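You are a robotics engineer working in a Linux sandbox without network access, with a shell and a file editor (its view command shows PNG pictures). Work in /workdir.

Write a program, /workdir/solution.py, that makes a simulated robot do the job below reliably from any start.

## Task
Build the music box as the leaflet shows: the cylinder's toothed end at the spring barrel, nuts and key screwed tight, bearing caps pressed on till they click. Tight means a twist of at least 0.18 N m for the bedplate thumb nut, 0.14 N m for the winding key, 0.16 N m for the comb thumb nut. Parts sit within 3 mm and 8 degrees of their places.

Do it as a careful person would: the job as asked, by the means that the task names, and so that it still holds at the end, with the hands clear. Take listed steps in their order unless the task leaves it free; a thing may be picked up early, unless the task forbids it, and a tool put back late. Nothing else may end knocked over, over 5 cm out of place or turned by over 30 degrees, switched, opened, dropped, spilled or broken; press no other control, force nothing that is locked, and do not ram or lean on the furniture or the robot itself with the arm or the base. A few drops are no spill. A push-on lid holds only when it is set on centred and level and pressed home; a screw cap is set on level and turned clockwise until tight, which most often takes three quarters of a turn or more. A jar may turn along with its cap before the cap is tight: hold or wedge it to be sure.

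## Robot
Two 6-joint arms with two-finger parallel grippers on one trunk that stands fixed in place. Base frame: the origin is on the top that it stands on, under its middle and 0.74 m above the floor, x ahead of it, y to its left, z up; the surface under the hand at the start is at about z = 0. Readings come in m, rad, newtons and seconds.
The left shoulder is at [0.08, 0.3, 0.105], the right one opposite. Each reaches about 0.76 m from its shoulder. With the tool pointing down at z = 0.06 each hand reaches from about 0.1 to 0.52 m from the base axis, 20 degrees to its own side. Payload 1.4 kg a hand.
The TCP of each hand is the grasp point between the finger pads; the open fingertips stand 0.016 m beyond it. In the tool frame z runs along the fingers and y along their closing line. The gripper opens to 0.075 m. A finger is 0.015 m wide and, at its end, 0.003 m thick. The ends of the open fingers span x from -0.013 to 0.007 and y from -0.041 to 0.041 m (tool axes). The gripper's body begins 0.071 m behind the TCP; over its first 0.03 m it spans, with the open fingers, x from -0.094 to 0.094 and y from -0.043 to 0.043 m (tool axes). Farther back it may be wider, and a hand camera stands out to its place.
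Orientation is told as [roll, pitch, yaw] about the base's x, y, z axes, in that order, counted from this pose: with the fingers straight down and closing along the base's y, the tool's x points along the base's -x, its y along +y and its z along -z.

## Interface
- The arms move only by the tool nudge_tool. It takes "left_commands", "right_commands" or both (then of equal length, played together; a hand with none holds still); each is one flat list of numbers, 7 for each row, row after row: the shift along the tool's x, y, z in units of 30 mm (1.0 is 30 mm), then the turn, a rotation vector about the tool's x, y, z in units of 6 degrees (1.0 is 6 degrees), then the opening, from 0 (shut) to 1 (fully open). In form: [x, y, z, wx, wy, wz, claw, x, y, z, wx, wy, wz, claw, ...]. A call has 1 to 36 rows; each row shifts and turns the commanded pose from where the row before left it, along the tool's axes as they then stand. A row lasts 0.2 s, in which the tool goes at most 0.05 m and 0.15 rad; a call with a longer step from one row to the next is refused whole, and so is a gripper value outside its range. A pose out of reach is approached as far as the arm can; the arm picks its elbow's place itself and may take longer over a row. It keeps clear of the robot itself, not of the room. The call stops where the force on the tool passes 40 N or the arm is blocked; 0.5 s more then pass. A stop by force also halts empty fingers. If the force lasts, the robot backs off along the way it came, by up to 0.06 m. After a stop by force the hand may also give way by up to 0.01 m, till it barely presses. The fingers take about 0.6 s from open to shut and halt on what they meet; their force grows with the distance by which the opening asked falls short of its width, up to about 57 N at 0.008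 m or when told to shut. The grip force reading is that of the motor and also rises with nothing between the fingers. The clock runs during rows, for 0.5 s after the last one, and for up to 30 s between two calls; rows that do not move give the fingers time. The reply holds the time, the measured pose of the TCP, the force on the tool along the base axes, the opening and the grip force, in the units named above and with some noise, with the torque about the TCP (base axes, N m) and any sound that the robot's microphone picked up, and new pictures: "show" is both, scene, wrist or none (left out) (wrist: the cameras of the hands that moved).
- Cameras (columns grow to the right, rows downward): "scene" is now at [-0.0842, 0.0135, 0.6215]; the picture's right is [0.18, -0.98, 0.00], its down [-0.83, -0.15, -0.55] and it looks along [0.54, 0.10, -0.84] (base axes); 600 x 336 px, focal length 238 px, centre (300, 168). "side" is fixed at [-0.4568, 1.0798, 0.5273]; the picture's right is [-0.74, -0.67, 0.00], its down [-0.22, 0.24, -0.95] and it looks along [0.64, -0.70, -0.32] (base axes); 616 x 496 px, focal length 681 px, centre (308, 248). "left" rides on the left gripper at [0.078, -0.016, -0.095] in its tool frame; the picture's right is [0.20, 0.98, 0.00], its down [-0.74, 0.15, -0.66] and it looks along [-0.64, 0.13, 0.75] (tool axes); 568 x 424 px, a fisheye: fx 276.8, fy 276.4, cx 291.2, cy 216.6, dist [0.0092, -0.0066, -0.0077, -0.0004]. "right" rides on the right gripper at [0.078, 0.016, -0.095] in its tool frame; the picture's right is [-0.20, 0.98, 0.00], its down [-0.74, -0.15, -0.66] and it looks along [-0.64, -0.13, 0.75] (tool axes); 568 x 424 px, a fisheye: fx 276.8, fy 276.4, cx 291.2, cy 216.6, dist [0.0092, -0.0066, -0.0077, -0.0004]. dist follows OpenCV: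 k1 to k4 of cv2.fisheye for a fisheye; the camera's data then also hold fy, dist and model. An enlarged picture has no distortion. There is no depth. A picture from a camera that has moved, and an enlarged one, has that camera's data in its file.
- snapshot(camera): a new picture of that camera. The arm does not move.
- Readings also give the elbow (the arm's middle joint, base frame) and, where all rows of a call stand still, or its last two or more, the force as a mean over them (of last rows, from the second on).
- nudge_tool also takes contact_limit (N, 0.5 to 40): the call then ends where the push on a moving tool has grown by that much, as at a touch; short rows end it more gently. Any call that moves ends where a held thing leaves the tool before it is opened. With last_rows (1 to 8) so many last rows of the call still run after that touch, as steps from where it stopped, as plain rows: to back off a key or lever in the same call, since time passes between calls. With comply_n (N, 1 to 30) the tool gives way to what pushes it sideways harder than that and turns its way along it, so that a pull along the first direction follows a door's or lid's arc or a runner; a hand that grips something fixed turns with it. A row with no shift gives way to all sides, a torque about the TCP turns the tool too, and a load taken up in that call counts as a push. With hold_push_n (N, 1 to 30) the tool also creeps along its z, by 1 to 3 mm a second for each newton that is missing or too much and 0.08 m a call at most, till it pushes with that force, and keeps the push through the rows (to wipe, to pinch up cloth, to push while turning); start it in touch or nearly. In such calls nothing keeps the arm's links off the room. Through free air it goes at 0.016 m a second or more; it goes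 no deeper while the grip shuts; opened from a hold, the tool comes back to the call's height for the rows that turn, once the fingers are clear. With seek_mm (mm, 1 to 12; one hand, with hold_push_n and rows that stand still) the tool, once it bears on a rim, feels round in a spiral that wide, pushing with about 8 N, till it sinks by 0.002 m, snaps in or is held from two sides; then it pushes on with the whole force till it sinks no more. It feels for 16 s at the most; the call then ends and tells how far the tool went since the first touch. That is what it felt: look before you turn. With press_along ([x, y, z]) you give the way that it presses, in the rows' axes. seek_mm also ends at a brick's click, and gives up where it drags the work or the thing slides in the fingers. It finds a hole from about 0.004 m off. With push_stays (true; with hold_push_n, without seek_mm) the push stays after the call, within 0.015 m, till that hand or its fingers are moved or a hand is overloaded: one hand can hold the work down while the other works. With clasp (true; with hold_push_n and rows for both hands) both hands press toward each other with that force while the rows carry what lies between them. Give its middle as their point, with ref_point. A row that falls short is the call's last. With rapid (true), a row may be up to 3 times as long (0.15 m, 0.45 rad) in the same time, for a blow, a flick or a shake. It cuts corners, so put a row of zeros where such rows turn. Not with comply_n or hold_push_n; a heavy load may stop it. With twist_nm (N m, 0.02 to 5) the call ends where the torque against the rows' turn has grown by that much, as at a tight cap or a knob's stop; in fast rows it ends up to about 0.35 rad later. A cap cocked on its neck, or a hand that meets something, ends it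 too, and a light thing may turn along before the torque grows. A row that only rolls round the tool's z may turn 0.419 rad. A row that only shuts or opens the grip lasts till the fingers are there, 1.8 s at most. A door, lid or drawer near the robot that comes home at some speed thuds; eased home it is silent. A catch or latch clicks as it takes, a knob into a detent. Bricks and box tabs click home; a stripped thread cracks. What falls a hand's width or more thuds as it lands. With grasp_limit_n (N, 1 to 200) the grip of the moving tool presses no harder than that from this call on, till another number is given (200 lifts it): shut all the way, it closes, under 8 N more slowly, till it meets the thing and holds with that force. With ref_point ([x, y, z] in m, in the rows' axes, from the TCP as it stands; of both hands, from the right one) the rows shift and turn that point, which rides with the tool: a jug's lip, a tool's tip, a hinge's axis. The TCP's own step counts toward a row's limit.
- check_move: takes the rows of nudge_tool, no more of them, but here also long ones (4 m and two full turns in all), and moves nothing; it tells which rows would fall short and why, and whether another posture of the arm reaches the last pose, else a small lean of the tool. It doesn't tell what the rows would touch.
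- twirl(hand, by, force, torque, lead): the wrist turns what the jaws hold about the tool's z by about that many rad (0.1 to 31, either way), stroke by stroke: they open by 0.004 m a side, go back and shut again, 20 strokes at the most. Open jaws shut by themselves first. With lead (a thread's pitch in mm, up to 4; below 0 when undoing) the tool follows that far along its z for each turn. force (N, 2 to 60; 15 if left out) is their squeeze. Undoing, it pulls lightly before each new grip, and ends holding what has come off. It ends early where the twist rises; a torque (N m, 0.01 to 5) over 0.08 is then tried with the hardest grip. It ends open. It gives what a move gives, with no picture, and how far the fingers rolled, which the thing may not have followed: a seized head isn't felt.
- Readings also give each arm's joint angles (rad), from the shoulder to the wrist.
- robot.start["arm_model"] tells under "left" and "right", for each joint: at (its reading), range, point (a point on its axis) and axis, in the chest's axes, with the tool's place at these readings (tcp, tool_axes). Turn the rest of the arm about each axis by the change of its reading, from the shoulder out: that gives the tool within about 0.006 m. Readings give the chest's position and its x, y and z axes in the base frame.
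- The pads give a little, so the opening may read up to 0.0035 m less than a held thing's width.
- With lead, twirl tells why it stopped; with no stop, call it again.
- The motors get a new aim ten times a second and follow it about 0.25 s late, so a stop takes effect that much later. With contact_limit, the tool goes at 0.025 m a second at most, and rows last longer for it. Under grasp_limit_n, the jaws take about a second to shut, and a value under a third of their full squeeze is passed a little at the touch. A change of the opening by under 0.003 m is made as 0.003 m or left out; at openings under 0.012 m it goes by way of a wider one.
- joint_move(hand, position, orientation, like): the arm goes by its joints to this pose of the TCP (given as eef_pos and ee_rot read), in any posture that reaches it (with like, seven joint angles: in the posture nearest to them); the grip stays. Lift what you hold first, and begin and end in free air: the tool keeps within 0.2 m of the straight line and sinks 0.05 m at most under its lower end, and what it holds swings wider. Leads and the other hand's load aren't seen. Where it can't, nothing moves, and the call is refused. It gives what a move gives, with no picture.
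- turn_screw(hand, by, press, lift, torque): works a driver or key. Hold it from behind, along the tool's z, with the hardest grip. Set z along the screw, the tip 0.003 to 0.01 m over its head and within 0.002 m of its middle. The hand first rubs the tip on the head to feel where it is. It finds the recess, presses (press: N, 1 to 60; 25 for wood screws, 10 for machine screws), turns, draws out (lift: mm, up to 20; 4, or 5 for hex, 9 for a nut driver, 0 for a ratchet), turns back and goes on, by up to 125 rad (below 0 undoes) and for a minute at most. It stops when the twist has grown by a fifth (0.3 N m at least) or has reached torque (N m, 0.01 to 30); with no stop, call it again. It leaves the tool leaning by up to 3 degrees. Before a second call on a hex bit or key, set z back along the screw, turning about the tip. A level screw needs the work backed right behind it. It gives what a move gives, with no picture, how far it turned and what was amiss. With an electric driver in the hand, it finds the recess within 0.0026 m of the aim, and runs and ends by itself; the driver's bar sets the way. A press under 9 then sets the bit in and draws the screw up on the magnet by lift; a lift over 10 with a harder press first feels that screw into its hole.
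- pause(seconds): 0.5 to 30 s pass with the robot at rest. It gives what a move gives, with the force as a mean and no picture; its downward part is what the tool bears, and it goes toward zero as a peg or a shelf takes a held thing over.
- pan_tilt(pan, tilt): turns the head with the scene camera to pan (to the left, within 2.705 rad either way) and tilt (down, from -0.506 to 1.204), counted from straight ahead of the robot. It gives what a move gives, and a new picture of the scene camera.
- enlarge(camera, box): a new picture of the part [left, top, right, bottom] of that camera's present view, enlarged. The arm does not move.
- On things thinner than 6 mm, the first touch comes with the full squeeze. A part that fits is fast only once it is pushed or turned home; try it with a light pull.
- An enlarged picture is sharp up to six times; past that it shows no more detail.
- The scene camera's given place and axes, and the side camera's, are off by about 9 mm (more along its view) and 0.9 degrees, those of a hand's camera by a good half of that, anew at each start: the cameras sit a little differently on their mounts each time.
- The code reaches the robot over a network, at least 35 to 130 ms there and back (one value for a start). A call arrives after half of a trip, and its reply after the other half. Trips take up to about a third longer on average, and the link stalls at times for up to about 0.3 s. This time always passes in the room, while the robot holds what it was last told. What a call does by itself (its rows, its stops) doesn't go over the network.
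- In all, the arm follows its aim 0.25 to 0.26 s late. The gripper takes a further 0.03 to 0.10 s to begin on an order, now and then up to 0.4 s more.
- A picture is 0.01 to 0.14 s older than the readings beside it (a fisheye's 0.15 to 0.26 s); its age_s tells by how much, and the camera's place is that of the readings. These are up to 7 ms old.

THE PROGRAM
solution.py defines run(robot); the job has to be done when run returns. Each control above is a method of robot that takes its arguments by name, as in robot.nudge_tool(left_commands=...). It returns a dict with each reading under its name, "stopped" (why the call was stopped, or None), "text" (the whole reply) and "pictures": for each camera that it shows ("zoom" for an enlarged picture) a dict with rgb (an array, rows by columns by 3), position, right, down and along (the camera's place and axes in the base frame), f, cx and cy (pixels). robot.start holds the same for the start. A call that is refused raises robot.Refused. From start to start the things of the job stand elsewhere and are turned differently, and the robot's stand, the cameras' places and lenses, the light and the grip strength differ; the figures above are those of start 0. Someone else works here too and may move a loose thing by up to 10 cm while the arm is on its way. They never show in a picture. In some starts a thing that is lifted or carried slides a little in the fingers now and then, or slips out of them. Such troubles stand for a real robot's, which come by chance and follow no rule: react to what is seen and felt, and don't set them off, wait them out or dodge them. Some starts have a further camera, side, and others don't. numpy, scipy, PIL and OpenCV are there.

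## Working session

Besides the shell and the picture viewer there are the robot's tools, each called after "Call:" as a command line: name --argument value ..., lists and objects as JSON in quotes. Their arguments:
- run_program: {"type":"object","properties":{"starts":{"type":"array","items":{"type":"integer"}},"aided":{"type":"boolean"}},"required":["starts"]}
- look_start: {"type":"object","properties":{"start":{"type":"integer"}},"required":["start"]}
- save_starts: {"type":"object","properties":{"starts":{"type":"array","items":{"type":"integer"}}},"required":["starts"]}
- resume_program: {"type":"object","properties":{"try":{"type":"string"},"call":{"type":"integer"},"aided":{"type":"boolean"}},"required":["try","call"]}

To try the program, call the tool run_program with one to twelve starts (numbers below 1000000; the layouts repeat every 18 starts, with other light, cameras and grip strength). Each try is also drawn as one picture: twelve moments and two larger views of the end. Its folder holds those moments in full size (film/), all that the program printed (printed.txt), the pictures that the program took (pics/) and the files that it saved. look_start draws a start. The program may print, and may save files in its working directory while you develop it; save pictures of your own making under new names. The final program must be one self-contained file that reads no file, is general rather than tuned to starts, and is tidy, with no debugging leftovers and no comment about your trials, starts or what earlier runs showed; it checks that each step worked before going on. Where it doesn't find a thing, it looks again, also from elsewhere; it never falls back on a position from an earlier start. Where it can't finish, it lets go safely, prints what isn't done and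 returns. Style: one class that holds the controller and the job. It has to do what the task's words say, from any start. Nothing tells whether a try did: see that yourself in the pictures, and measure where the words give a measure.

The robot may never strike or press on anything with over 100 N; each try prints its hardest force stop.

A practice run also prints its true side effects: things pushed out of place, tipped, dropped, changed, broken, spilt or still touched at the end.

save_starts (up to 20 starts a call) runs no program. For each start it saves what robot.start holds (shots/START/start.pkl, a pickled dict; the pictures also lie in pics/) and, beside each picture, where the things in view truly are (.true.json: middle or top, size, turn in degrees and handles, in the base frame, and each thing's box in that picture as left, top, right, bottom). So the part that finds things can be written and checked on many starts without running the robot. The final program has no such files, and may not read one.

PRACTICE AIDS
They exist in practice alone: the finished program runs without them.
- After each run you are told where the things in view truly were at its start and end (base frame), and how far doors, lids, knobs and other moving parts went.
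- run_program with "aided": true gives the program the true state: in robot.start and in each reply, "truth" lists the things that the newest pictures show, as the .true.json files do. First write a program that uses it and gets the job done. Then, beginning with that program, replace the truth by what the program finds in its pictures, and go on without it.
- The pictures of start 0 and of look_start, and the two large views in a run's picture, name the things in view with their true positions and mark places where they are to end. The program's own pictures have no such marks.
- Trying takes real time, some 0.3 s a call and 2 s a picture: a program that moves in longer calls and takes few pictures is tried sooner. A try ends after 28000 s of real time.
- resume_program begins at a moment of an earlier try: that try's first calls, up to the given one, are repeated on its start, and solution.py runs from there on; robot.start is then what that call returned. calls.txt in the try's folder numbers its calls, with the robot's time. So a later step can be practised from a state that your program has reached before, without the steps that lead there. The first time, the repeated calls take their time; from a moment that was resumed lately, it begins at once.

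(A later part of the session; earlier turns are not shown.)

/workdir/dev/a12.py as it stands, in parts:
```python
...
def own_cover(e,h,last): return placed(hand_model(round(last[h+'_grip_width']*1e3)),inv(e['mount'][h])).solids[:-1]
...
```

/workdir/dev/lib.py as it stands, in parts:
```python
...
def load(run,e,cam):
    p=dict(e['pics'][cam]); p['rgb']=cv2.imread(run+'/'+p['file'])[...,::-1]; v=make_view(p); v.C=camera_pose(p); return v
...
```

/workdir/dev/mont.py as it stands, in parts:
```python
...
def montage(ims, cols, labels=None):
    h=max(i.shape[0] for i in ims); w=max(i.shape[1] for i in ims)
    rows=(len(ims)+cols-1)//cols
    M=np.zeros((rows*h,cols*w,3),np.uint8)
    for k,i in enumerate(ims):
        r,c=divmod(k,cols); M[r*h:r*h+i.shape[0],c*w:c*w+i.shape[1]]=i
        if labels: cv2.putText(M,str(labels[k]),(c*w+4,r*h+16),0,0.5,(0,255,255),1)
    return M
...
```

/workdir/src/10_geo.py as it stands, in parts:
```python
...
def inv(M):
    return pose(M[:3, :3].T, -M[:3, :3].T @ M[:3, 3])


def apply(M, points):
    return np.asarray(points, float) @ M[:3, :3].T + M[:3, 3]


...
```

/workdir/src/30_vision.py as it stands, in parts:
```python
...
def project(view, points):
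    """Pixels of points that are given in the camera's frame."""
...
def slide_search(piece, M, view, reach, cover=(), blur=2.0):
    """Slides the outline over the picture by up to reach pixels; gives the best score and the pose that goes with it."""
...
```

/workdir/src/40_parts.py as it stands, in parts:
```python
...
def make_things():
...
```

```bash
cd /workdir && cat src/60_see.py dev/harness.py dev/x_parts.py dev/x_survey.py dev/lib.py dev/a12.py dev/a13.py
```

```text
    # ------------------------------------------------------------------------------------------------ seeing

    def zoom(self, eye, point, grain=0.0002):
        """An enlarged view around a point of the room, with about grain metres to a pixel there."""
        view, seen = eye.view, apply(inv(self.camera(eye)), point)
        half = view.size / 2 if eye is self.head else np.full(2, view.size[0] / 2)
        half = half / np.clip(np.linalg.norm(seen) / grain / view.focus[0], 1.6, 6)
        middle = np.clip(project(view, seen), half, view.size - half)
        reply = self.call('enlarge', camera=eye.name, box=[float(v) for v in (*(middle - half), *(middle + half))])
        return make_view(reply['pictures']['zoom'])

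    def cover(self, eye, thing):
        """The solids that may hide a thing from a camera, in that camera's frame."""
        back = inv(self.camera(eye))
        pieces = [placed(other.model, back @ self.place_of(other)) for other in self.things.values()
                  if other is not thing and other.state != 'lost' and (other is not self.base or thing.state == 'loose')
                  and np.linalg.norm(self.place_of(other)[:3, 3] - self.place_of(thing)[:3, 3])
                  < other.model.radius + thing.model.radius + 0.05]
        return join(*pieces).solids + self.robot_solids(eye)

    def robot_solids(self, eye):
        """The robot's hands and links, in a camera's frame."""
        back, solids = inv(self.camera(eye)), []
        for arm in self.arms.values():
            hand = placed(hand_model(round(self.width(arm) / MM)), back @ self.tool(arm)).solids
            joints = apply(back, forward(arm.name, arm.q)[1]) / MM
            links = [hull(np.vstack([a + LINK, b + LINK])).solids[0] for a, b in zip(joints[:3], joints[1:4])]
            solids += hand[:-1] + links[:2] if arm is eye else hand + links
        return solids

    def search_fit(self, piece, view, seen, doubt, cover):
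        """Fits a shape whose outline may lie many pixels from where it is expected."""
        best, random = None, np.random.default_rng(0)
        starts = [seen] + [nudged(seen, twist) for twist in random.multivariate_normal(np.zeros(6), doubt, 24)]
        edges = visible_edges(piece, seen, view, cover)
        if len(edges.weight) < 8:
            return fit_pose(piece, [view], seen, doubt, cover)
        J = np.c_[edges.gain, np.cross(edges.points, edges.gain)]
        reach = 3 * np.sqrt(np.einsum('ni,ij,nj->n', J, doubt, J).max())
        if reach < 7:
            return fit_pose(piece, [view], seen, doubt, cover, reaches=(7, 4, 3, 2))
        slid = [slide_search(piece, M, view, min(reach, 40), cover) for M in starts[:int(reach)]]
        for _, start in sorted(slid, key=lambda s: -s[0])[:3]:
            fit = fit_pose(piece, [view], seen, doubt, cover, start, (8, 6, 4, 3, 2))
            if best is None or fit.share > best.share:
                best = fit
            if best.share > 0.75:
                break
        return best

    def measure(self, eye, thing, close=None, least=0.5):
        """Fits a thing (None: the fingers) in the camera's last picture, and in the enlarged one if that is given,
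        and learns from it. False if it is not there."""
        seen, H = self.expect(eye, thing)
        piece = finger_edges(self.width(eye) / MM) if thing is None else thing.model
        cover = () if thing is None else self.cover(eye, thing)
        size = 0.04 if thing is None else thing.model.radius
        noise = spread([0.00015] * 3, [0.001 + 0.0002 / size] * 3)
        noise[:3, :3] += np.outer(*[inv(seen)[:3, 3] * (0.001 + 0.00005 / size)] * 2)
        doubt = H @ self.doubt @ H.T + noise
        fit = self.search_fit(piece, eye.view, seen, doubt, cover)
        if close is not None:
            fit = fit_pose(piece, [eye.view, close], seen, doubt, cover, fit.pose, (6, 4, 3, 2))
        miss = gap(seen, fit.pose)
        fit.surprise = np.sqrt(miss @ np.linalg.solve(doubt, miss))
        if fit.share < least or fit.count < 20 or fit.surprise > 7:
            return False
        self.learn(eye, thing, fit, noise)
        return True

    def colours(self, eye, view):
        """The view's colours as they differ from the table's."""
        if view.tones is None:
            tones = np.log(cv2.GaussianBlur(np.asarray(view.rgb, np.float32), (0, 0), 0.7) + 4)
            view.tones = np.dstack([tones[..., 0] - tones[..., 1], tones[..., 2] - tones[..., 1], tones[..., 1]])
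        if eye.name not in self.table_colour:
            points = apply(inv(self.camera(eye)), TABLE[30:110:2, 90:290:2].reshape(-1, 3))
            tones = pick_colours(view.tones, project(view, points[in_picture(view, points)]))
            self.table_colour[eye.name] = np.median(tones[np.argsort(tones @ [1, 0.3, 0])[:len(tones) // 3]], axis=0)
        return view.tones - np.float32(self.table_colour[eye.name])

    def likeness(self, eye, view, colour):
        """How likely each pixel is to have this colour (None: the table's)."""
        if colour not in view.likeness:
            tones = self.colours(eye, view)
            bare = np.exp(-0.5 * np.square((tones - np.float32([0, 0, -0.1])) / np.float32([0.05, 0.07, 0.4])).sum(-1))
            if colour is None:
                view.likeness[colour] = bare / (bare + 0.03)
            else:
                middle, sigma = np.float32(COLOURS[colour])
                own = np.exp(-0.5 * np.square((tones - middle) / sigma).sum(-1))
                view.likeness[colour] = own / (own + 2 * bare + 0.01)
        return view.likeness[colour]

    def quality(self, eye, view, thing, fit, cover):
        """How well a fitted outline holds the thing's colour inside it, and no more of it outside."""
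        edges = visible_edges(thing.model, fit.pose, view, cover)
        if edges.weight.sum() < 15:
            return 0.0
        step = edges.across * (1.5 + 0.0012 * np.linalg.norm(edges.gain, axis=1))[:, None]
        beyond = apply(inv(fit.pose), rays(view, edges.pixels + 1.5 * step))
        outer = edges.weight * ~hidden(thing.model.solids, beyond, inv(fit.pose)[:3, 3], 0)
        likeness = self.likeness(eye, view, thing.colour)
        inside, outside = (outer @ pick_colours(likeness, edges.pixels + k * step) / (outer.sum() + 1e-9) for k in (-1, 1.5))
        whole = visible_edges(thing.model, fit.pose, view).weight.sum()
        return fit.share * np.sqrt(inside) * (1 - outside) ** 2 * min(1.0, 1.5 * edges.weight.sum() / whole)

    def spots(self, eye, view, thing, near):
        """Places on the table that show enough of the thing's colour and are not accounted for."""
        back = inv(self.camera(eye))
        size = np.prod(np.ptp(thing.model.points, axis=0)) ** (1 / 3)
        grid = TABLE + Z * min(0.015, np.ptp(apply(thing.rests[0], thing.model.points)[:, 2]) * 0.7)
        seen = apply(back, grid)
        amount = pick_colours(self.likeness(eye, view, thing.colour), project(view, seen)) * in_picture(view, seen, 2)
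        amount = cv2.GaussianBlur(amount.astype(np.float32), (0, 0), 0.35 * size / 0.005)
        peaks = (amount == cv2.dilate(amount, np.ones((5, 5)))) & (amount > 0.1)
        if near is not None:
            peaks &= np.linalg.norm(TABLE[..., :2] - near[:2], axis=-1) < 0.14
        points = grid[peaks][np.argsort(-amount[peaks])]
        points = points[np.min([np.linalg.norm(points - arm_foot(hand), axis=1) for hand in SIDE], axis=0) < 0.75]
        known = [placed(piece.model, back @ piece.place) for piece in self.world(eye, [thing])]
        return points[~hidden(join(*known).solids + self.robot_solids(eye), apply(back, points), np.zeros(3), 0.002)][:8]

    def try_spot(self, eye, view, thing, spot, rest):
        """The best fit of a thing that lies on the table at about spot, with its quality."""
        back, model = inv(self.camera(eye)), thing.model
        middle = apply(rest, model.middle) * [1, 1, 0]
        grain = np.linalg.norm(apply(back, spot)) / view.focus[0]
        blur = float(np.clip(round(max(0.0015, 0.02 * model.radius) / grain), 1, 4))
        fold = thing.fold if rest[2, 2] > 0.9 else 1
        count = int(2 * np.pi * model.radius / (3 * blur * grain * fold)) + 1 if fold else 1
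        starts = [back @ pose(turn(Z * yaw), spot * [1, 1, 0]) @ shifted(rest, -middle)
                  for yaw in np.arange(count) * 2 * np.pi / max(fold, 1) / count]
        cover, best = self.robot_solids(eye), (0.0, None)
        cover = [s for s in cover if hidden([s], apply(back, spot)[None], np.zeros(3), model.radius)[0]]
        slid = [slide_search(model, M, view, (0.006 + 0.25 * model.radius) / grain, cover, blur) for M in starts]
        for _, start in sorted(slid, key=lambda s: -s[0])[:3]:
            axes = adjoint(pose(rest[:3, :3].T))
            doubt = axes @ spread(0.005, 0.005, 0.003, 0.03, 0.03, 0.15) @ axes.T
            start = self.laid_down(inv(back) @ start, inv(back)[:3, 3], rest)
            fit = fit_pose(model, [view], back @ start, doubt, cover, reaches=(int(3 * blur) + 2, 4, 3, 2))
            best = max(best, (self.quality(eye, view, thing, fit, cover), fit), key=lambda b: b[0])
        return best

    @staticmethod
    def laid_down(M, eye, rest):
        """The pose in which a thing rests on the table on the line from eye through M."""
        R = M[:3, :3] @ rest[:3, :3].T
        sight = M[:3, 3] - eye
        return pose(turn(Z * np.arctan2(R[1, 0] - R[0, 1], R[0, 0] + R[1, 1])) @ rest[:3, :3],
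                    eye + sight * (rest[2, 3] - eye[2]) / sight[2])

    def scan(self, eye, views, things, near=None, least=0.3):
        """Looks for lost things in views of one camera, the largest first, and notes those that are found."""
        for thing in sorted(things, key=lambda t: -t.model.radius):
            found = [(*self.try_spot(eye, view, thing, spot, rest), view, spot, rest) for view in views
                     for spot in self.spots(eye, view, thing, near) for rest in thing.rests]
            rivals = [other for other in self.things.values() if other.state == 'lost' and other.colour == thing.colour
                      and 0.5 < other.model.radius / thing.model.radius < 1]
            for quality, fit, view, spot, rest in sorted(found, key=lambda f: -f[0]):
                if quality < least:
                    break
                if all(self.try_spot(eye, view, other, spot, other.rests[0])[0] < quality for other in rivals):
                    C = self.camera(eye)
                    self.put(thing, self.laid_down(C @ fit.pose, C[:3, 3], rest), 0.03, 0.2)
                    self.learn(eye, thing, fit, spread([0.001] * 3, [0.01 + 0.001 / thing.model.radius] * 3))
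                    thing.state, thing.quality = 'loose', quality
                    break

    def lost(self):
        return [thing for thing in self.things.values() if thing.state == 'lost']

    def survey(self, swing):
        """Swings the arms aside and looks over the table with the head."""
        for arm in self.arms.values():
            self.park(arm, swing)
        for pan in (0.35, -0.3, 1.0, -0.95):
            self.call('pan_tilt', pan=pan, tilt=0.95)
            self.scan(self.head, [self.head.view], [thing for thing in self.lost() if thing.model.radius > 0.1])
            foot = self.camera(self.head)[:3, 3] * [1, 1, 0]
            views = [self.zoom(self.head, foot + out * heading(pan), np.hypot(out, 0.62) / 700) for out in (0.3, 0.62)]
            seen = apply(inv(self.camera(self.head)), TABLE)
            bare = pick_colours(self.likeness(self.head, self.head.view, None), project(self.head.view, seen))
            self.table_map = np.maximum(self.table_map, bare * in_picture(self.head.view, seen))
            if self.base.state != 'lost':
                self.scan(self.head, views, self.lost())

    def viewpoints(self, arm, point, distances, leans=(-0.3, 0.0, 0.3, 0.55), margin=0.03, rise=0.3):
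        """Reachable tool poses, with their joint readings, from which the hand's camera sees point above its fingers."""
        toward = np.arctan2(*(point - arm_foot(arm.name))[1::-1])
        poses = []
        for yaw, lean, far in itertools.product(toward + np.linspace(-1.8, 1.8, 13), leans, distances):
            G = tool_pose(np.zeros(3), yaw, lean)
            poses.append(shifted(G, point - apply(G @ self.mount(arm), unit(np.array([0, -rise, 1])) * far)))
        poses, world = np.array(poses), self.world(arm)
        joints = self.joints_for(arm, poses)
        return [(G, q) for G, q in zip(poses, joints) if comfort(arm.name, q) > 0.08 and self.room(arm, G, world) > margin]

    def calibrate(self, arm):
        """Looks at the base from several sides, until the arm's errors are known."""
        middle = apply(self.place_of(self.base), [0, 0, 0.03])
        options = self.viewpoints(arm, middle, (0.26, 0.32, 0.4), margin=0.045)
        for roll, pitch in ((0, 0.3), (-1.3, 0), (1.3, 0), (0, -0.3), (0.7, 0.55), (-0.7, 0.55)):
            def cost(option):
                G, q = option
                return abs(q[5] - roll) + abs(q[1:4].sum() - np.pi + pitch) + 8 * np.linalg.norm(G[:3, 3] - middle)
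            self.travel(arm, options.pop(int(np.argmin([cost(option) for option in options])))[0], look=True)
            self.measure(arm, None, self.zoom(arm, apply(self.tool(arm), [0, 0, -0.01])) if roll == 0 else None, 0.7)
            self.measure(arm, self.base)



# ======== dev harness ========
import pickle, sys, time, json
np.set_printoptions(precision=2, suppress=True, linewidth=200)
LOG = []; TXT = open('trace.txt', 'w'); NOW = Record(n=0, tag='', t0=time.time(), truth={})
def note(*a): print('[%d]' % NOW.n, *a, file=TXT, flush=True)
class Dev(MusicBoxBuilder):
    def call(self, name, **kw):
        t = time.time(); r = super().call(name, **kw); NOW.n += 1
        e = {a: b for a, b in r.items() if a not in ('pictures',)}
        e.update(name=name, tag=NOW.tag, kw={a: b for a, b in kw.items() if 'commands' not in a}, n=NOW.n, pics={}, real=time.time() - t,
                 rows=max([len(b) // 7 for a, b in kw.items() if 'commands' in a] + [0]))
        for c, p in r.get('pictures', {}).items():
            e['pics'][c] = {a: b for a, b in p.items() if a != 'rgb'}; e['pics'][c]['file'] = 'p%04d_%s.png' % (NOW.n, c)
            cv2.imwrite(e['pics'][c]['file'], p['rgb'][..., ::-1])
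        if r.get('pictures'):
            e['cam'] = {eye.name: self.camera(eye) for eye in (self.head, *self.arms.values())}
            e['mount'] = {h: self.mount(a) for h, a in self.arms.items()}
            e['things'] = {t.name: (t.state, self.place_of(t)) for t in self.things.values() if t.state != 'lost'}
        e['tool'] = {h: self.tool(a) for h, a in self.arms.items()}
        if r.get('truth'): NOW.truth = r['truth']
        if r.get('stopped') or 'out of reach' in r['text']: note('STOP', name, r.get('stopped'), 'REACH' * ('out of reach' in r['text']))
        for l in r['text'].split('\n'):
            if l.lower().startswith(('sound', 'heard', 'the microphone')): note(l)
        LOG.append(e); return r
    def search_fit(self, *a):
        self._fit = super().search_fit(*a); return self._fit
    def learn(self, eye, thing, fit, noise):
        seen = self.expect(eye, thing)[0]; super().learn(eye, thing, fit, noise); self._fit = fit
        LOG[-1].setdefault('fits', []).append((eye.name, thing.name if thing else None, fit.pose, fit.share))
        note('learn', eye.name, thing.name if thing else 'fingers', 'share %.2f n %d s %.1f' % (fit.share, fit.count, getattr(fit, 'surprise', 0)), gap(seen, fit.pose) * 1e3)
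    def measure(self, eye, thing, *a, **k):
        ok = super().measure(eye, thing, *a, **k)
        if not ok: note('MISS', eye.name, thing.name if thing else 'fingers', 'share %.2f n %d' % (self._fit.share, self._fit.count))
        return ok
    def save(self, name=None):
        pickle.dump(LOG, open('log.pkl', 'wb'))
        if name:
            note('checkpoint', name, 'clock', self.reading['clock'], 'real %.0f' % (time.time() - NOW.t0))
            d = {k: v for k, v in vars(self).items() if k not in ('robot', '_fit', 'reading')}
            keep = [(e, e.view) for e in (self.head, *self.arms.values())]
            for e, _ in keep: e.view = None
            pickle.dump(d, open('state_%d.pkl' % NOW.n, 'wb'))
            for e, v in keep: e.view = v
    @classmethod
    def resume(cls, robot, run, n):
        s = cls.__new__(cls); vars(s).update(pickle.load(open('/workdir/runs/%s/state_%d.pkl' % (run, n), 'rb'))); s.robot, s.reading = robot, robot.start; NOW.n = n
        for name, fresh in make_things().items():
            old = s.things[name]; vars(old).update({k: v for k, v in vars(fresh).items() if k not in ('state', 'home') and (k not in vars(old) or k in ('model', 'rests', 'grips', 'seat'))})
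        return s
def truth_pose(t, thing):
    R = turn(Z * np.radians(t['yaw'])) @ thing.rests[0][:3, :3]
    P = thing.model.points; return pose(R, np.array(t['centre']) - R @ ((P.min(0) + P.max(0)) / 2))
def compare(s, truth):
    for th in s.things.values():
        if th.state == 'lost': note('LOST', th.name); continue
        c = apply(s.place_of(th), th.model.middle); M = s.place_of(th); t = min(truth, key=lambda t: np.linalg.norm(c - t['centre']))
        note('%-20s %-20s' % (th.name, t['name']), (c - t['centre']) * 1e3, 'yaw %.0f/%.0f q %.2f' % (np.degrees(np.arctan2(M[1, 0], M[0, 0])), t['yaw'], getattr(th, 'quality', 0)))
NAMES={'bedplate':['bedplate'],'spring barrel':['barrel'],'pinned cylinder':['cylinder'],'steel comb':['comb'],'governor':['governor'],'governor fan':['fan'],'large bell':['large bell'],'middle bell':['middle bell'],'small bell':['small bell'],
 'bedplate thumb nut':['left bedplate nut','right bedplate nut'],'winding key':['key'],'bearing cap':['left cap','right cap'],'comb thumb nut':['left comb nut','right comb nut']}
def use_truth(s,truth,sig=0.002):
    names={k:list(v) for k,v in NAMES.items()}
    for t in truth:
        th=s.things[names[t['name']].pop(0)]; s.put(th,truth_pose(t,th),sig,0.02); th.state='loose'
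def run(robot):
    s = Dev.resume(robot,'011_start13',16)
    try:
        use_truth(s,pickle.load(open('/workdir/runs/011_start13/log.pkl','rb'))[4]['truth'])
        for h in ('right','left'):
            arm=s.arms[h]; NOW.tag='base'; s.calibrate(arm)
            note('errors',*[s.error(h,k)*1e3 for k in ('joints','foot','mount')])
            B=s.place_of(s.base)
            for X_ in [(-100*SIDE[h],-57,35),(-59*SIDE[h],67,80),(0,67,80)]:
                c=apply(B,np.array(X_)*MM); o=s.viewpoints(arm,c,(0.15,0.18),margin=0.02,rise=0.2); o.sort(key=lambda a:a[1][5]+a[1][4])
                for G,q in ([o[0],o[len(o)//2],o[-1]] if o else []):
                    s.travel(arm,G,look=True); s.measure(arm,s.base,s.zoom(arm,c))
            for name in ['bedplate','left bedplate nut','left cap','key','barrel'] if h=='left' else ['cylinder','comb','left comb nut','large bell','small bell','middle bell','fan','governor']:
                th=s.things[name]; NOW.tag=name; c=apply(s.place_of(th),th.model.middle)
                up=s.viewpoints(arm,c,(0.15,0.18) if th.model.radius<0.1 else (0.18,0.22),leans=(-0.2,0.1,0.35),margin=0.025,rise=0.2); up.sort(key=lambda a:a[1][5])
                low=s.viewpoints(arm,c,(0.165,0.19),leans=(0.68,0.75),margin=0.014,rise=0.14); low.sort(key=lambda a:a[1][5]+a[1][4])
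                pick=lambda o,n:[o[i] for i in sorted(set(np.linspace(0,len(o)-1,n).astype(int)))] if o else []
                for G,q in pick(up,3)+pick(low,3)[::-1]:
                    s.travel(arm,G,look=True); z=s.zoom(arm,c,0.0002 if th.model.radius<0.05 else 0.0003)
                    if name=='bedplate': s.measure(arm,th,z)
            s.park(arm)
        s.save('parts')
    finally: s.save()
def run(robot):
    s = Dev(robot)
    try:
        for arm in s.arms.values(): s.resync(arm)
        s.survey(1.75); compare(s, robot.start['truth']); s.save('surveyed')
    finally: s.save()
"""dev access to the sources + tools"""
import glob, pickle, sys, os
for _f in sorted(glob.glob('/workdir/src/[0-4]*.py')): exec(compile(open(_f).read(),_f,'exec'))
from mont import montage
np.set_printoptions(precision=2,suppress=True,linewidth=170)
def load(run,e,cam):
    p=dict(e['pics'][cam]); p['rgb']=cv2.imread(run+'/'+p['file'])[...,::-1]; v=make_view(p); v.C=camera_pose(p); return v
def draw(view,items,cover=(),sc=1,im=None,crop=None):
    im=cv2.resize(np.ascontiguousarray(view.rgb[...,::-1]),None,fx=sc,fy=sc,interpolation=cv2.INTER_CUBIC) if im is None else im; allp=[]
    for k,(piece,M) in enumerate(items):
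        S=visible_edges(piece,M,view,cover); col=[(0,0,255),(255,255,0),(255,0,255),(0,255,255)][k%4]; allp.append(S.pixels*sc)
        for (u,v),n in zip(S.pixels*sc-0.5,S.across): cv2.line(im,(int(16*(u-n[1]*1.5)),int(16*(v+n[0]*1.5))),(int(16*(u+n[1]*1.5)),int(16*(v-n[0]*1.5))),col,1,cv2.LINE_AA,4)
    if crop and len(allp[0]):
        c=(allp[0].min(0)+allp[0].max(0))/2; im=cv2.getRectSubPix(im,(crop,crop),(float(round(c[0]))+.5*(crop%2==0),float(round(c[1]))+.5*(crop%2==0)))
    return im
def bundle(make,par,free,groups,L=3,iters=3,verbose=True,psig=2.0):
    """groups: Records with M (camera frame), M0, doubt, views, cover, optional arg. make(par,arg)."""
    par=dict(par); p0=dict(par); nf=len(free)
    for it in range(iters):
        per=[]; cache={}
        for g in groups:
            a=getattr(g,'arg',None)
            if a not in cache: cache[a]=(make(par,a),[make({**par,k:par[k]+0.02},a) for k in free])
            sh,var=cache[a]; Js=[];Jd=[];r=[];w=[]; eye=inv(g.M)[:3,3]; O=[outline_of(v,eye)[0] for v in var]
            for p in g.views:
                S=visible_edges(sh,g.M,p,g.cover)
                if len(S.weight)==0: continue
                d,q=match_edges(p,S,L)
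                Jd.append(np.stack([((o[S.index]-S.points)*S.gain).sum(1)/0.02 for o in O],1)); Js.append(np.c_[S.gain,np.cross(S.points,S.gain)]); r.append(d); w.append(q*S.weight)
            per.append([np.vstack(Js),np.clip(np.vstack(Jd),-60,60),np.concatenate(r),np.concatenate(w),np.zeros(6)] if Js else [np.zeros((0,6)),np.zeros((0,nf)),np.zeros(0),np.zeros(0),np.zeros(6)])
        y=np.zeros(nf)
        for c in (L,L*0.5,max(0.6,L*0.25),max(0.6,L*0.15)):
            H=np.eye(nf)/psig**2; b=np.array([p0[k]-par[k] for k in free])/psig**2; keep=[]
            for g,(J,D,r,w,x) in zip(groups,per):
                e=r-J@x-D@y; k=w/(1+(e/c)**2)**2; W0=np.linalg.inv(g.doubt); x0=gap(g.M0,g.M)
                A=np.linalg.inv(J.T@(J*k[:,None])+W0); B=J.T@(D*k[:,None]); a=J.T@(k*r)-W0@x0
                H+=D.T@(D*k[:,None])-B.T@A@B; b+=D.T@(k*r)-B.T@A@a; keep.append((A,B,a))
            y=np.linalg.solve(H,b)
            for q,(A,B,a) in zip(per,keep): q[4]=A@(a-B@y)
        for g,q in zip(groups,per): g.M=nudged(g.M,q[4]); e=q[2]-q[0]@q[4]-q[1]@y; g.share=((np.abs(e)<1.2)*(q[3]>0)).mean() if len(e) else 0
        for k,v in zip(free,y): par[k]+=v
    e=np.concatenate([(r-J@x-D@y)[w>0] for J,D,r,w,x in per]); sd=np.sqrt(np.diag(np.linalg.inv(H)))
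    if verbose: print('mad %.2f'%np.median(np.abs(e)),' '.join('%s=%.2f(%.2f)'%(k,par[k],s) for k,s in zip(free,sd)))
    return par
from lib import *; import inspect
def defaults(f): return {k:v.default for k,v in inspect.signature(f).parameters.items() if v.default is not inspect._empty}
def own_cover(e,h,last): return placed(hand_model(round(last[h+'_grip_width']*1e3)),inv(e['mount'][h])).solids[:-1]
def groups(run,name,tags=None):
    log=pickle.load(open(run+'/log.pkl','rb')); G=[]
    for i,e in enumerate(log):
        if 'left_eef_pos' in e: last,le=e,e
        for h,n,M,q in e.get('fits',[]):
            if n==name and h in SIDE and h in le['pics']:
                views=[load(run,le,h)]+([load(run,e,'zoom')] if 'zoom' in e['pics'] else [])
                G.append(Record(M=M,M0=M,doubt=spread([.02]*3,[.1]*3),views=views,cover=own_cover(le,h,le),e=le,h=h,run=run))
    return G
if __name__=='__main__':
    G=groups('runs/012_start13','base'); par=defaults(base_shape)
    for L in (8,5,3): par=bundle(lambda d,a:base_shape(**d),par,list(par),G,L,2,L<4)
    B=groups('runs/012_start13','bedplate')
    for run,o in pickle.load(open('dev/calib2.pkl','rb')).items():
        log=pickle.load(open(run+'/log.pkl','rb')); es=[(i,e) for i,e in enumerate(log) if e['tag']=='bed' and 'left' in e['pics']]
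        for (i,e),g in list(zip(es,o[0]))[24:]:
            M=g['B']@at(z=-5); B.append(Record(M=M,M0=M,doubt=spread([.02]*3,[.1]*3),views=[load(run,e,'left'),load(run,log[i+1],'zoom')],cover=placed(hand_model(75),inv(o[1])).solids[:-1]))
    bp=defaults(bedplate_shape)
    for L in (10,6,3): bp=bundle(lambda d,a:bedplate_shape(**d),bp,[k for k in bp if k!='top'],B,L,2,L<4)
    pickle.dump((par,bp,[(g.h,g.e,g.M,'base') for g in G]+[(g.h,g.e,g.M,'bedplate') for g in B[:5]]),open('dev/fit12.pkl','wb'))
from a12 import *
run='runs/012_start13'; log=pickle.load(open(run+'/log.pkl','rb')); T=make_things()
def part_groups(name,shape0):
    G=[]
    for i,e in enumerate(log):
        if e['tag']==name and 'zoom' in e['pics'] and log[i-1]['pics'] and not(name=='key' and e['n']>188):
            le=log[i-1]; h=list(le['pics'])[0]; z=load(run,e,'zoom'); M0=inv(e['cam'][h])@e['things'][name][1]; cov=own_cover(le,h,le)
            d=spread([.01]*3,[.012]*3); best=max((slide_search(shape0,nudged(M0,np.r_[unit(inv(M0)[:3,3])*k,0,0,0]),z,130,cov,3.0) for k in (-.016,-.008,0,.008,.016)),key=lambda s:s[0])
            M1=pose(M0[:3,:3],best[1][:3,3]); f=fit_pose(shape0,[z],M1,d,cov,reaches=(14,10,8,6,4))
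            G.append(Record(M=f.pose,M0=M1,doubt=d,views=[z],cover=cov,C=e['cam'][h]))
    return G
JOBS={'cylinder':(cylinder_shape,{},['end']),'comb':(comb_shape,{},['hole_x','near']),'left comb nut':(nut_shape,dict(radius=11.5),['radius']),'left bedplate nut':(nut_shape,dict(radius=13),['radius']),
 'large bell':(bell_shape,dict(radius=25),['radius','top']),'middle bell':(bell_shape,dict(radius=21.5),['radius','top']),'small bell':(bell_shape,dict(radius=18),['radius','top']),'fan':(fan_shape,{},['span','top']),'governor':(governor_shape,{},['half','pin_top']),
 'left cap':(cap_shape,{},['long']),'key':(key_shape,{},['span','top']),'barrel':(barrel_shape,{},['radius'])}
ims=[]
for name in sys.argv[1:] or JOBS:
    f,kw,fixed=JOBS[name]; par={**defaults(f),**kw}; G=part_groups(name,f(**par)); print(name,len(G),end=' ')
    if 'nut' in name: fixed=fixed+['top']
    for L in (12,8,5,3): par=bundle(lambda d,a:f(**d),par,[k for k in par if k not in fixed],G,L,2,L<4)
    print('   share',np.array([g.share for g in G]),'z',np.array([(g.C@g.M)[2,3] for g in G])*1e3)
    for g in (G[0],G[-1]): ims.append(cv2.resize(draw(g.views[0],[(f(**par),g.M)],g.cover,1,crop=560 if name in('cylinder','comb') else 300),(300,300),interpolation=cv2.INTER_AREA))
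cv2.imwrite('dev/m1.png',montage(ims,6))
```

```bash
cd /workdir && python3 - <<'E'
import re
s=open('dev/a13.py').read()
s=s.replace("cov=own_cover(le,h,le)","cov=own_cover(le,h,[x for x in log[:i] if 'left_eef_pos' in x][-1])")
open('dev/a13.py','w').write(s)
E
cd dev && ls; cd /workdir; time python3 dev/a13.py governor 'left cap' key barrel fan cylinder
```

```text
__pycache__
a1.py
a10.py
a11.py
a12.py
a13.py
a2.py
a3.py
a4.py
a5.py
a6.py
a7.py
a8.py
a9.py
ba.py
basepar.pkl
bed.py
bedpar.pkl
build.py
calib1.pkl
calib2.pkl
finger.py
fingerpar.pkl
fit.py
fit12.pkl
geo.py
harness.py
kin.py
lib.py
m1.png
m2.png
m3.png
mont.py
plot.py
stats.py
ws.py
x_parts.py
x_survey.py
governor 4 mad 0.49 top=29.80(0.20) pin=2.05(0.05)
   share [0.69 0.85 0.83 0.76] z [-7.6  -7.29 -7.51 -7.68]
left cap 3 mad 0.10 thick=8.40(0.11) top=14.44(1.66) edge=1.11(0.84)
   share [0.43 0.98 0.93] z [-13.45  -1.65  -2.49]
key 4 mad 0.29 hub=7.12(0.12) waist=15.00(2.00) neck=6.06(0.83) neck_top=23.37(0.24) hole=0.00(0.30) root=6.98(0.12) thick=2.26(0.13) under=13.72(0.09)
   share [0.72 0.74 0.55 0.33] z [ -6.32   2.2  -11.26   8.71]
barrel 6 mad 0.24 top=23.16(0.17) hole=4.05(0.05) edge=-0.13(0.18)
   share [0.99 0.95 0.99 0.71 0.95 0.85] z [-0.1   0.15 -0.39 -1.39  0.49  1.4 ]
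fan 6 mad 0.37 hub=6.65(0.07) hole=2.39(0.06) thick=1.18(0.08) tall=6.63(0.09) level=7.36(0.09)
   share [0.86 0.83 0.88 0.64 0.71 0.7 ] z [-6.38 -8.52 -6.24 -6.14 -6.39 -5.12]
cylinder 3 mad 0.28 drum=15.79(0.08) gear_r=20.76(0.29) gear_in=-55.09(0.50) gear_out=-55.28(0.50) disc_r=19.57(0.21) disc_in=49.12(0.26) disc_out=55.52(0.25) axle_r=4.17(0.20)
   share [0.74 0.75 0.74] z [6.19 6.73 6.85]
real	0m2.796s
user	0m2.843s
sys	0m0.179s
```

View /workdir/dev/m1.png

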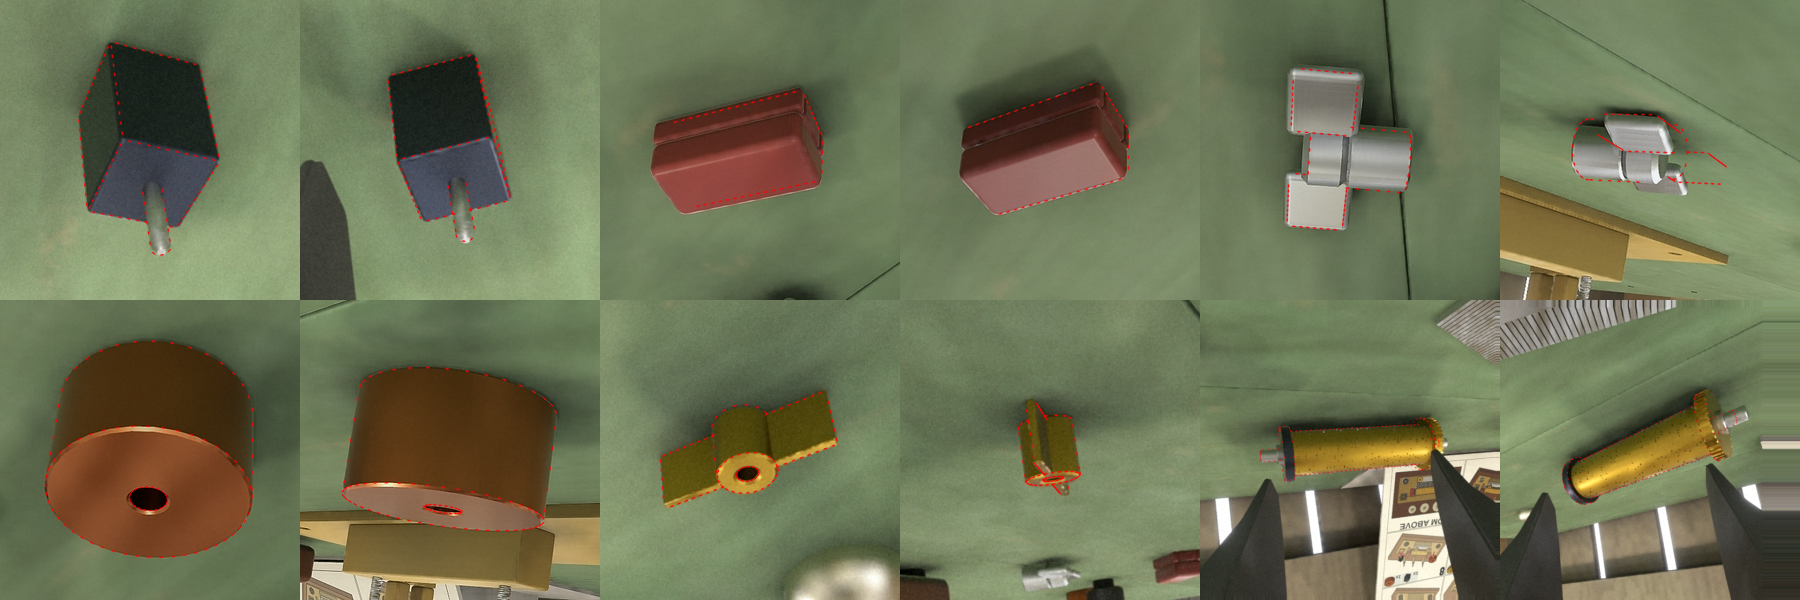

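```bash
cd /workdir && python3 - <<'E'
import json
t=json.load(open('shots/13/pics/000_scene.true.json'))
for x in (t if isinstance(t,list) else t.get('things',t)): print(x)
E
ls shots/13/pics; ls runs/012_start13 | grep -v '^p0' 
```

```text
{'name': 'bedplate', 'centre': [0.47, 0.385, 0.026], 'size': [0.252, 0.106, 0.052], 'yaw': -90.0, 'tilt': 0, 'foot_top_z': [0.0, 0.052], 'box': [165, 89, 246, 126]}
{'name': 'spring barrel', 'centre': [0.325, 0.488, 0.012], 'size': [0.044, 0.044, 0.024], 'yaw': -151.0, 'tilt': 0, 'foot_top_z': [0.0, 0.024]}
{'name': 'pinned cylinder', 'centre': [0.495, -0.203, 0.018], 'size': [0.141, 0.037, 0.037], 'yaw': -83.0, 'tilt': 0, 'foot_top_z': [0.0, 0.037], 'box': [372, 112, 421, 126]}
{'name': 'steel comb', 'centre': [0.388, -0.162, 0.006], 'size': [0.1, 0.044, 0.012], 'yaw': -110.0, 'tilt': 0, 'foot_top_z': [0.0, 0.012], 'box': [362, 138, 400, 162]}
{'name': 'governor', 'centre': [0.208, -0.264, 0.024], 'size': [0.022, 0.022, 0.047], 'yaw': 76.0, 'tilt': 0, 'foot_top_z': [0.0, 0.047], 'box': [420, 204, 435, 219]}
{'name': 'governor fan', 'centre': [0.156, 0.028, 0.007], 'size': [0.04, 0.013, 0.014], 'yaw': -105.0, 'tilt': 0, 'foot_top_z': [0.0, 0.014], 'box': [295, 213, 311, 221]}
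{'name': 'large bell', 'centre': [0.313, -0.282, 0.013], 'size': [0.05, 0.05, 0.026], 'yaw': -112.0, 'tilt': 0, 'foot_top_z': [0.0, 0.026], 'box': [418, 169, 438, 187]}
{'name': 'middle bell', 'centre': [0.593, -0.409, 0.013], 'size': [0.043, 0.043, 0.026], 'yaw': -107.0, 'tilt': 0, 'foot_top_z': [0.0, 0.026], 'box': [453, 101, 468, 112]}
{'name': 'small bell', 'centre': [0.228, 0.009, 0.013], 'size': [0.036, 0.036, 0.026], 'yaw': 158.0, 'tilt': 0, 'foot_top_z': [0.0, 0.026], 'box': [307, 185, 321, 199]}
{'name': 'bedplate thumb nut', 'centre': [0.358, 0.271, 0.009], 'size': [0.026, 0.026, 0.018], 'yaw': 93.0, 'tilt': 0, 'foot_top_z': [0.0, 0.018], 'box': [222, 134, 232, 143]}
{'name': 'bedplate thumb nut', 'centre': [0.291, 0.421, 0.009], 'size': [0.026, 0.026, 0.018], 'yaw': -2.0, 'tilt': 0, 'foot_top_z': [0.0, 0.018]}
{'name': 'winding key', 'centre': [0.269, 0.277, 0.007], 'size': [0.042, 0.014, 0.028], 'yaw': -102.0, 'tilt': 90, 'foot_top_z': [0.0, 0.014], 'box': [207, 160, 223, 172]}
{'name': 'bearing cap', 'centre': [0.216, 0.346, 0.008], 'size': [0.017, 0.035, 0.015], 'yaw': -38.0, 'tilt': 0, 'foot_top_z': [0.0, 0.015], 'box': [177, 172, 191, 187]}
{'name': 'bearing cap', 'centre': [0.171, 0.442, 0.008], 'size': [0.017, 0.035, 0.015], 'yaw': -92.0, 'tilt': 0, 'foot_top_z': [0.0, 0.015]}
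{'name': 'comb thumb nut', 'centre': [0.411, -0.312, 0.009], 'size': [0.023, 0.023, 0.018], 'yaw': 144.0, 'tilt': 0, 'foot_top_z': [0.0, 0.018], 'box': [432, 142, 442, 151]}
{'name': 'comb thumb nut', 'centre': [0.409, -0.422, 0.009], 'size': [0.023, 0.023, 0.018], 'yaw': 104.0, 'tilt': 0, 'foot_top_z': [0.0, 0.018], 'box': [473, 148, 484, 157]}
000_left.json
000_left.png
000_left.true.json
000_right.json
000_right.png
000_right.true.json
000_scene.json
000_scene.png
000_scene.true.json
000_side.json
000_side.png
000_side.true.json
calls.txt
film
film.png
log.pkl
pics
printed.txt
solution.py
state_206.pkl
trace.txt
```

```bash
cd /workdir && cat > dev/a14.py <<'E'
from a12 import *
run='runs/012_start13'; log=pickle.load(open(run+'/log.pkl','rb'))
ims=[]
for name,k,c in (('left cap',[0,2],220),('key',[0,1,2],220),('cylinder',[0,2],420),('left bedplate nut',[0,4],200),('middle bell',[0],300),('large bell',[3],300),('comb',[1],500)):
    es=[(log[i-1],e) for i,e in enumerate(log) if e['tag']==name and 'zoom' in e['pics'] and log[i-1]['pics']]
    for j in k:
        le,e=es[min(j,len(es)-1)]; h=list(le['pics'])[0]; z=load(run,e,'zoom'); M=inv(e['cam'][h])@e['things'][name][1]
        T=make_things()[name]; M=slide_search(T.model,M,z,100,(),3.0)[1]
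        u=project(z,apply(M,T.model.middle)); im=cv2.getRectSubPix(np.ascontiguousarray(z.rgb[...,::-1]),(c,c),tuple(map(float,u)))
        ims.append(cv2.resize(im,(400,400),interpolation=cv2.INTER_CUBIC)[::-1,::-1])
cv2.imwrite('dev/m1.png',montage(ims,4))
E
python3 dev/a14.py && echo ok
```

```text
ok
```

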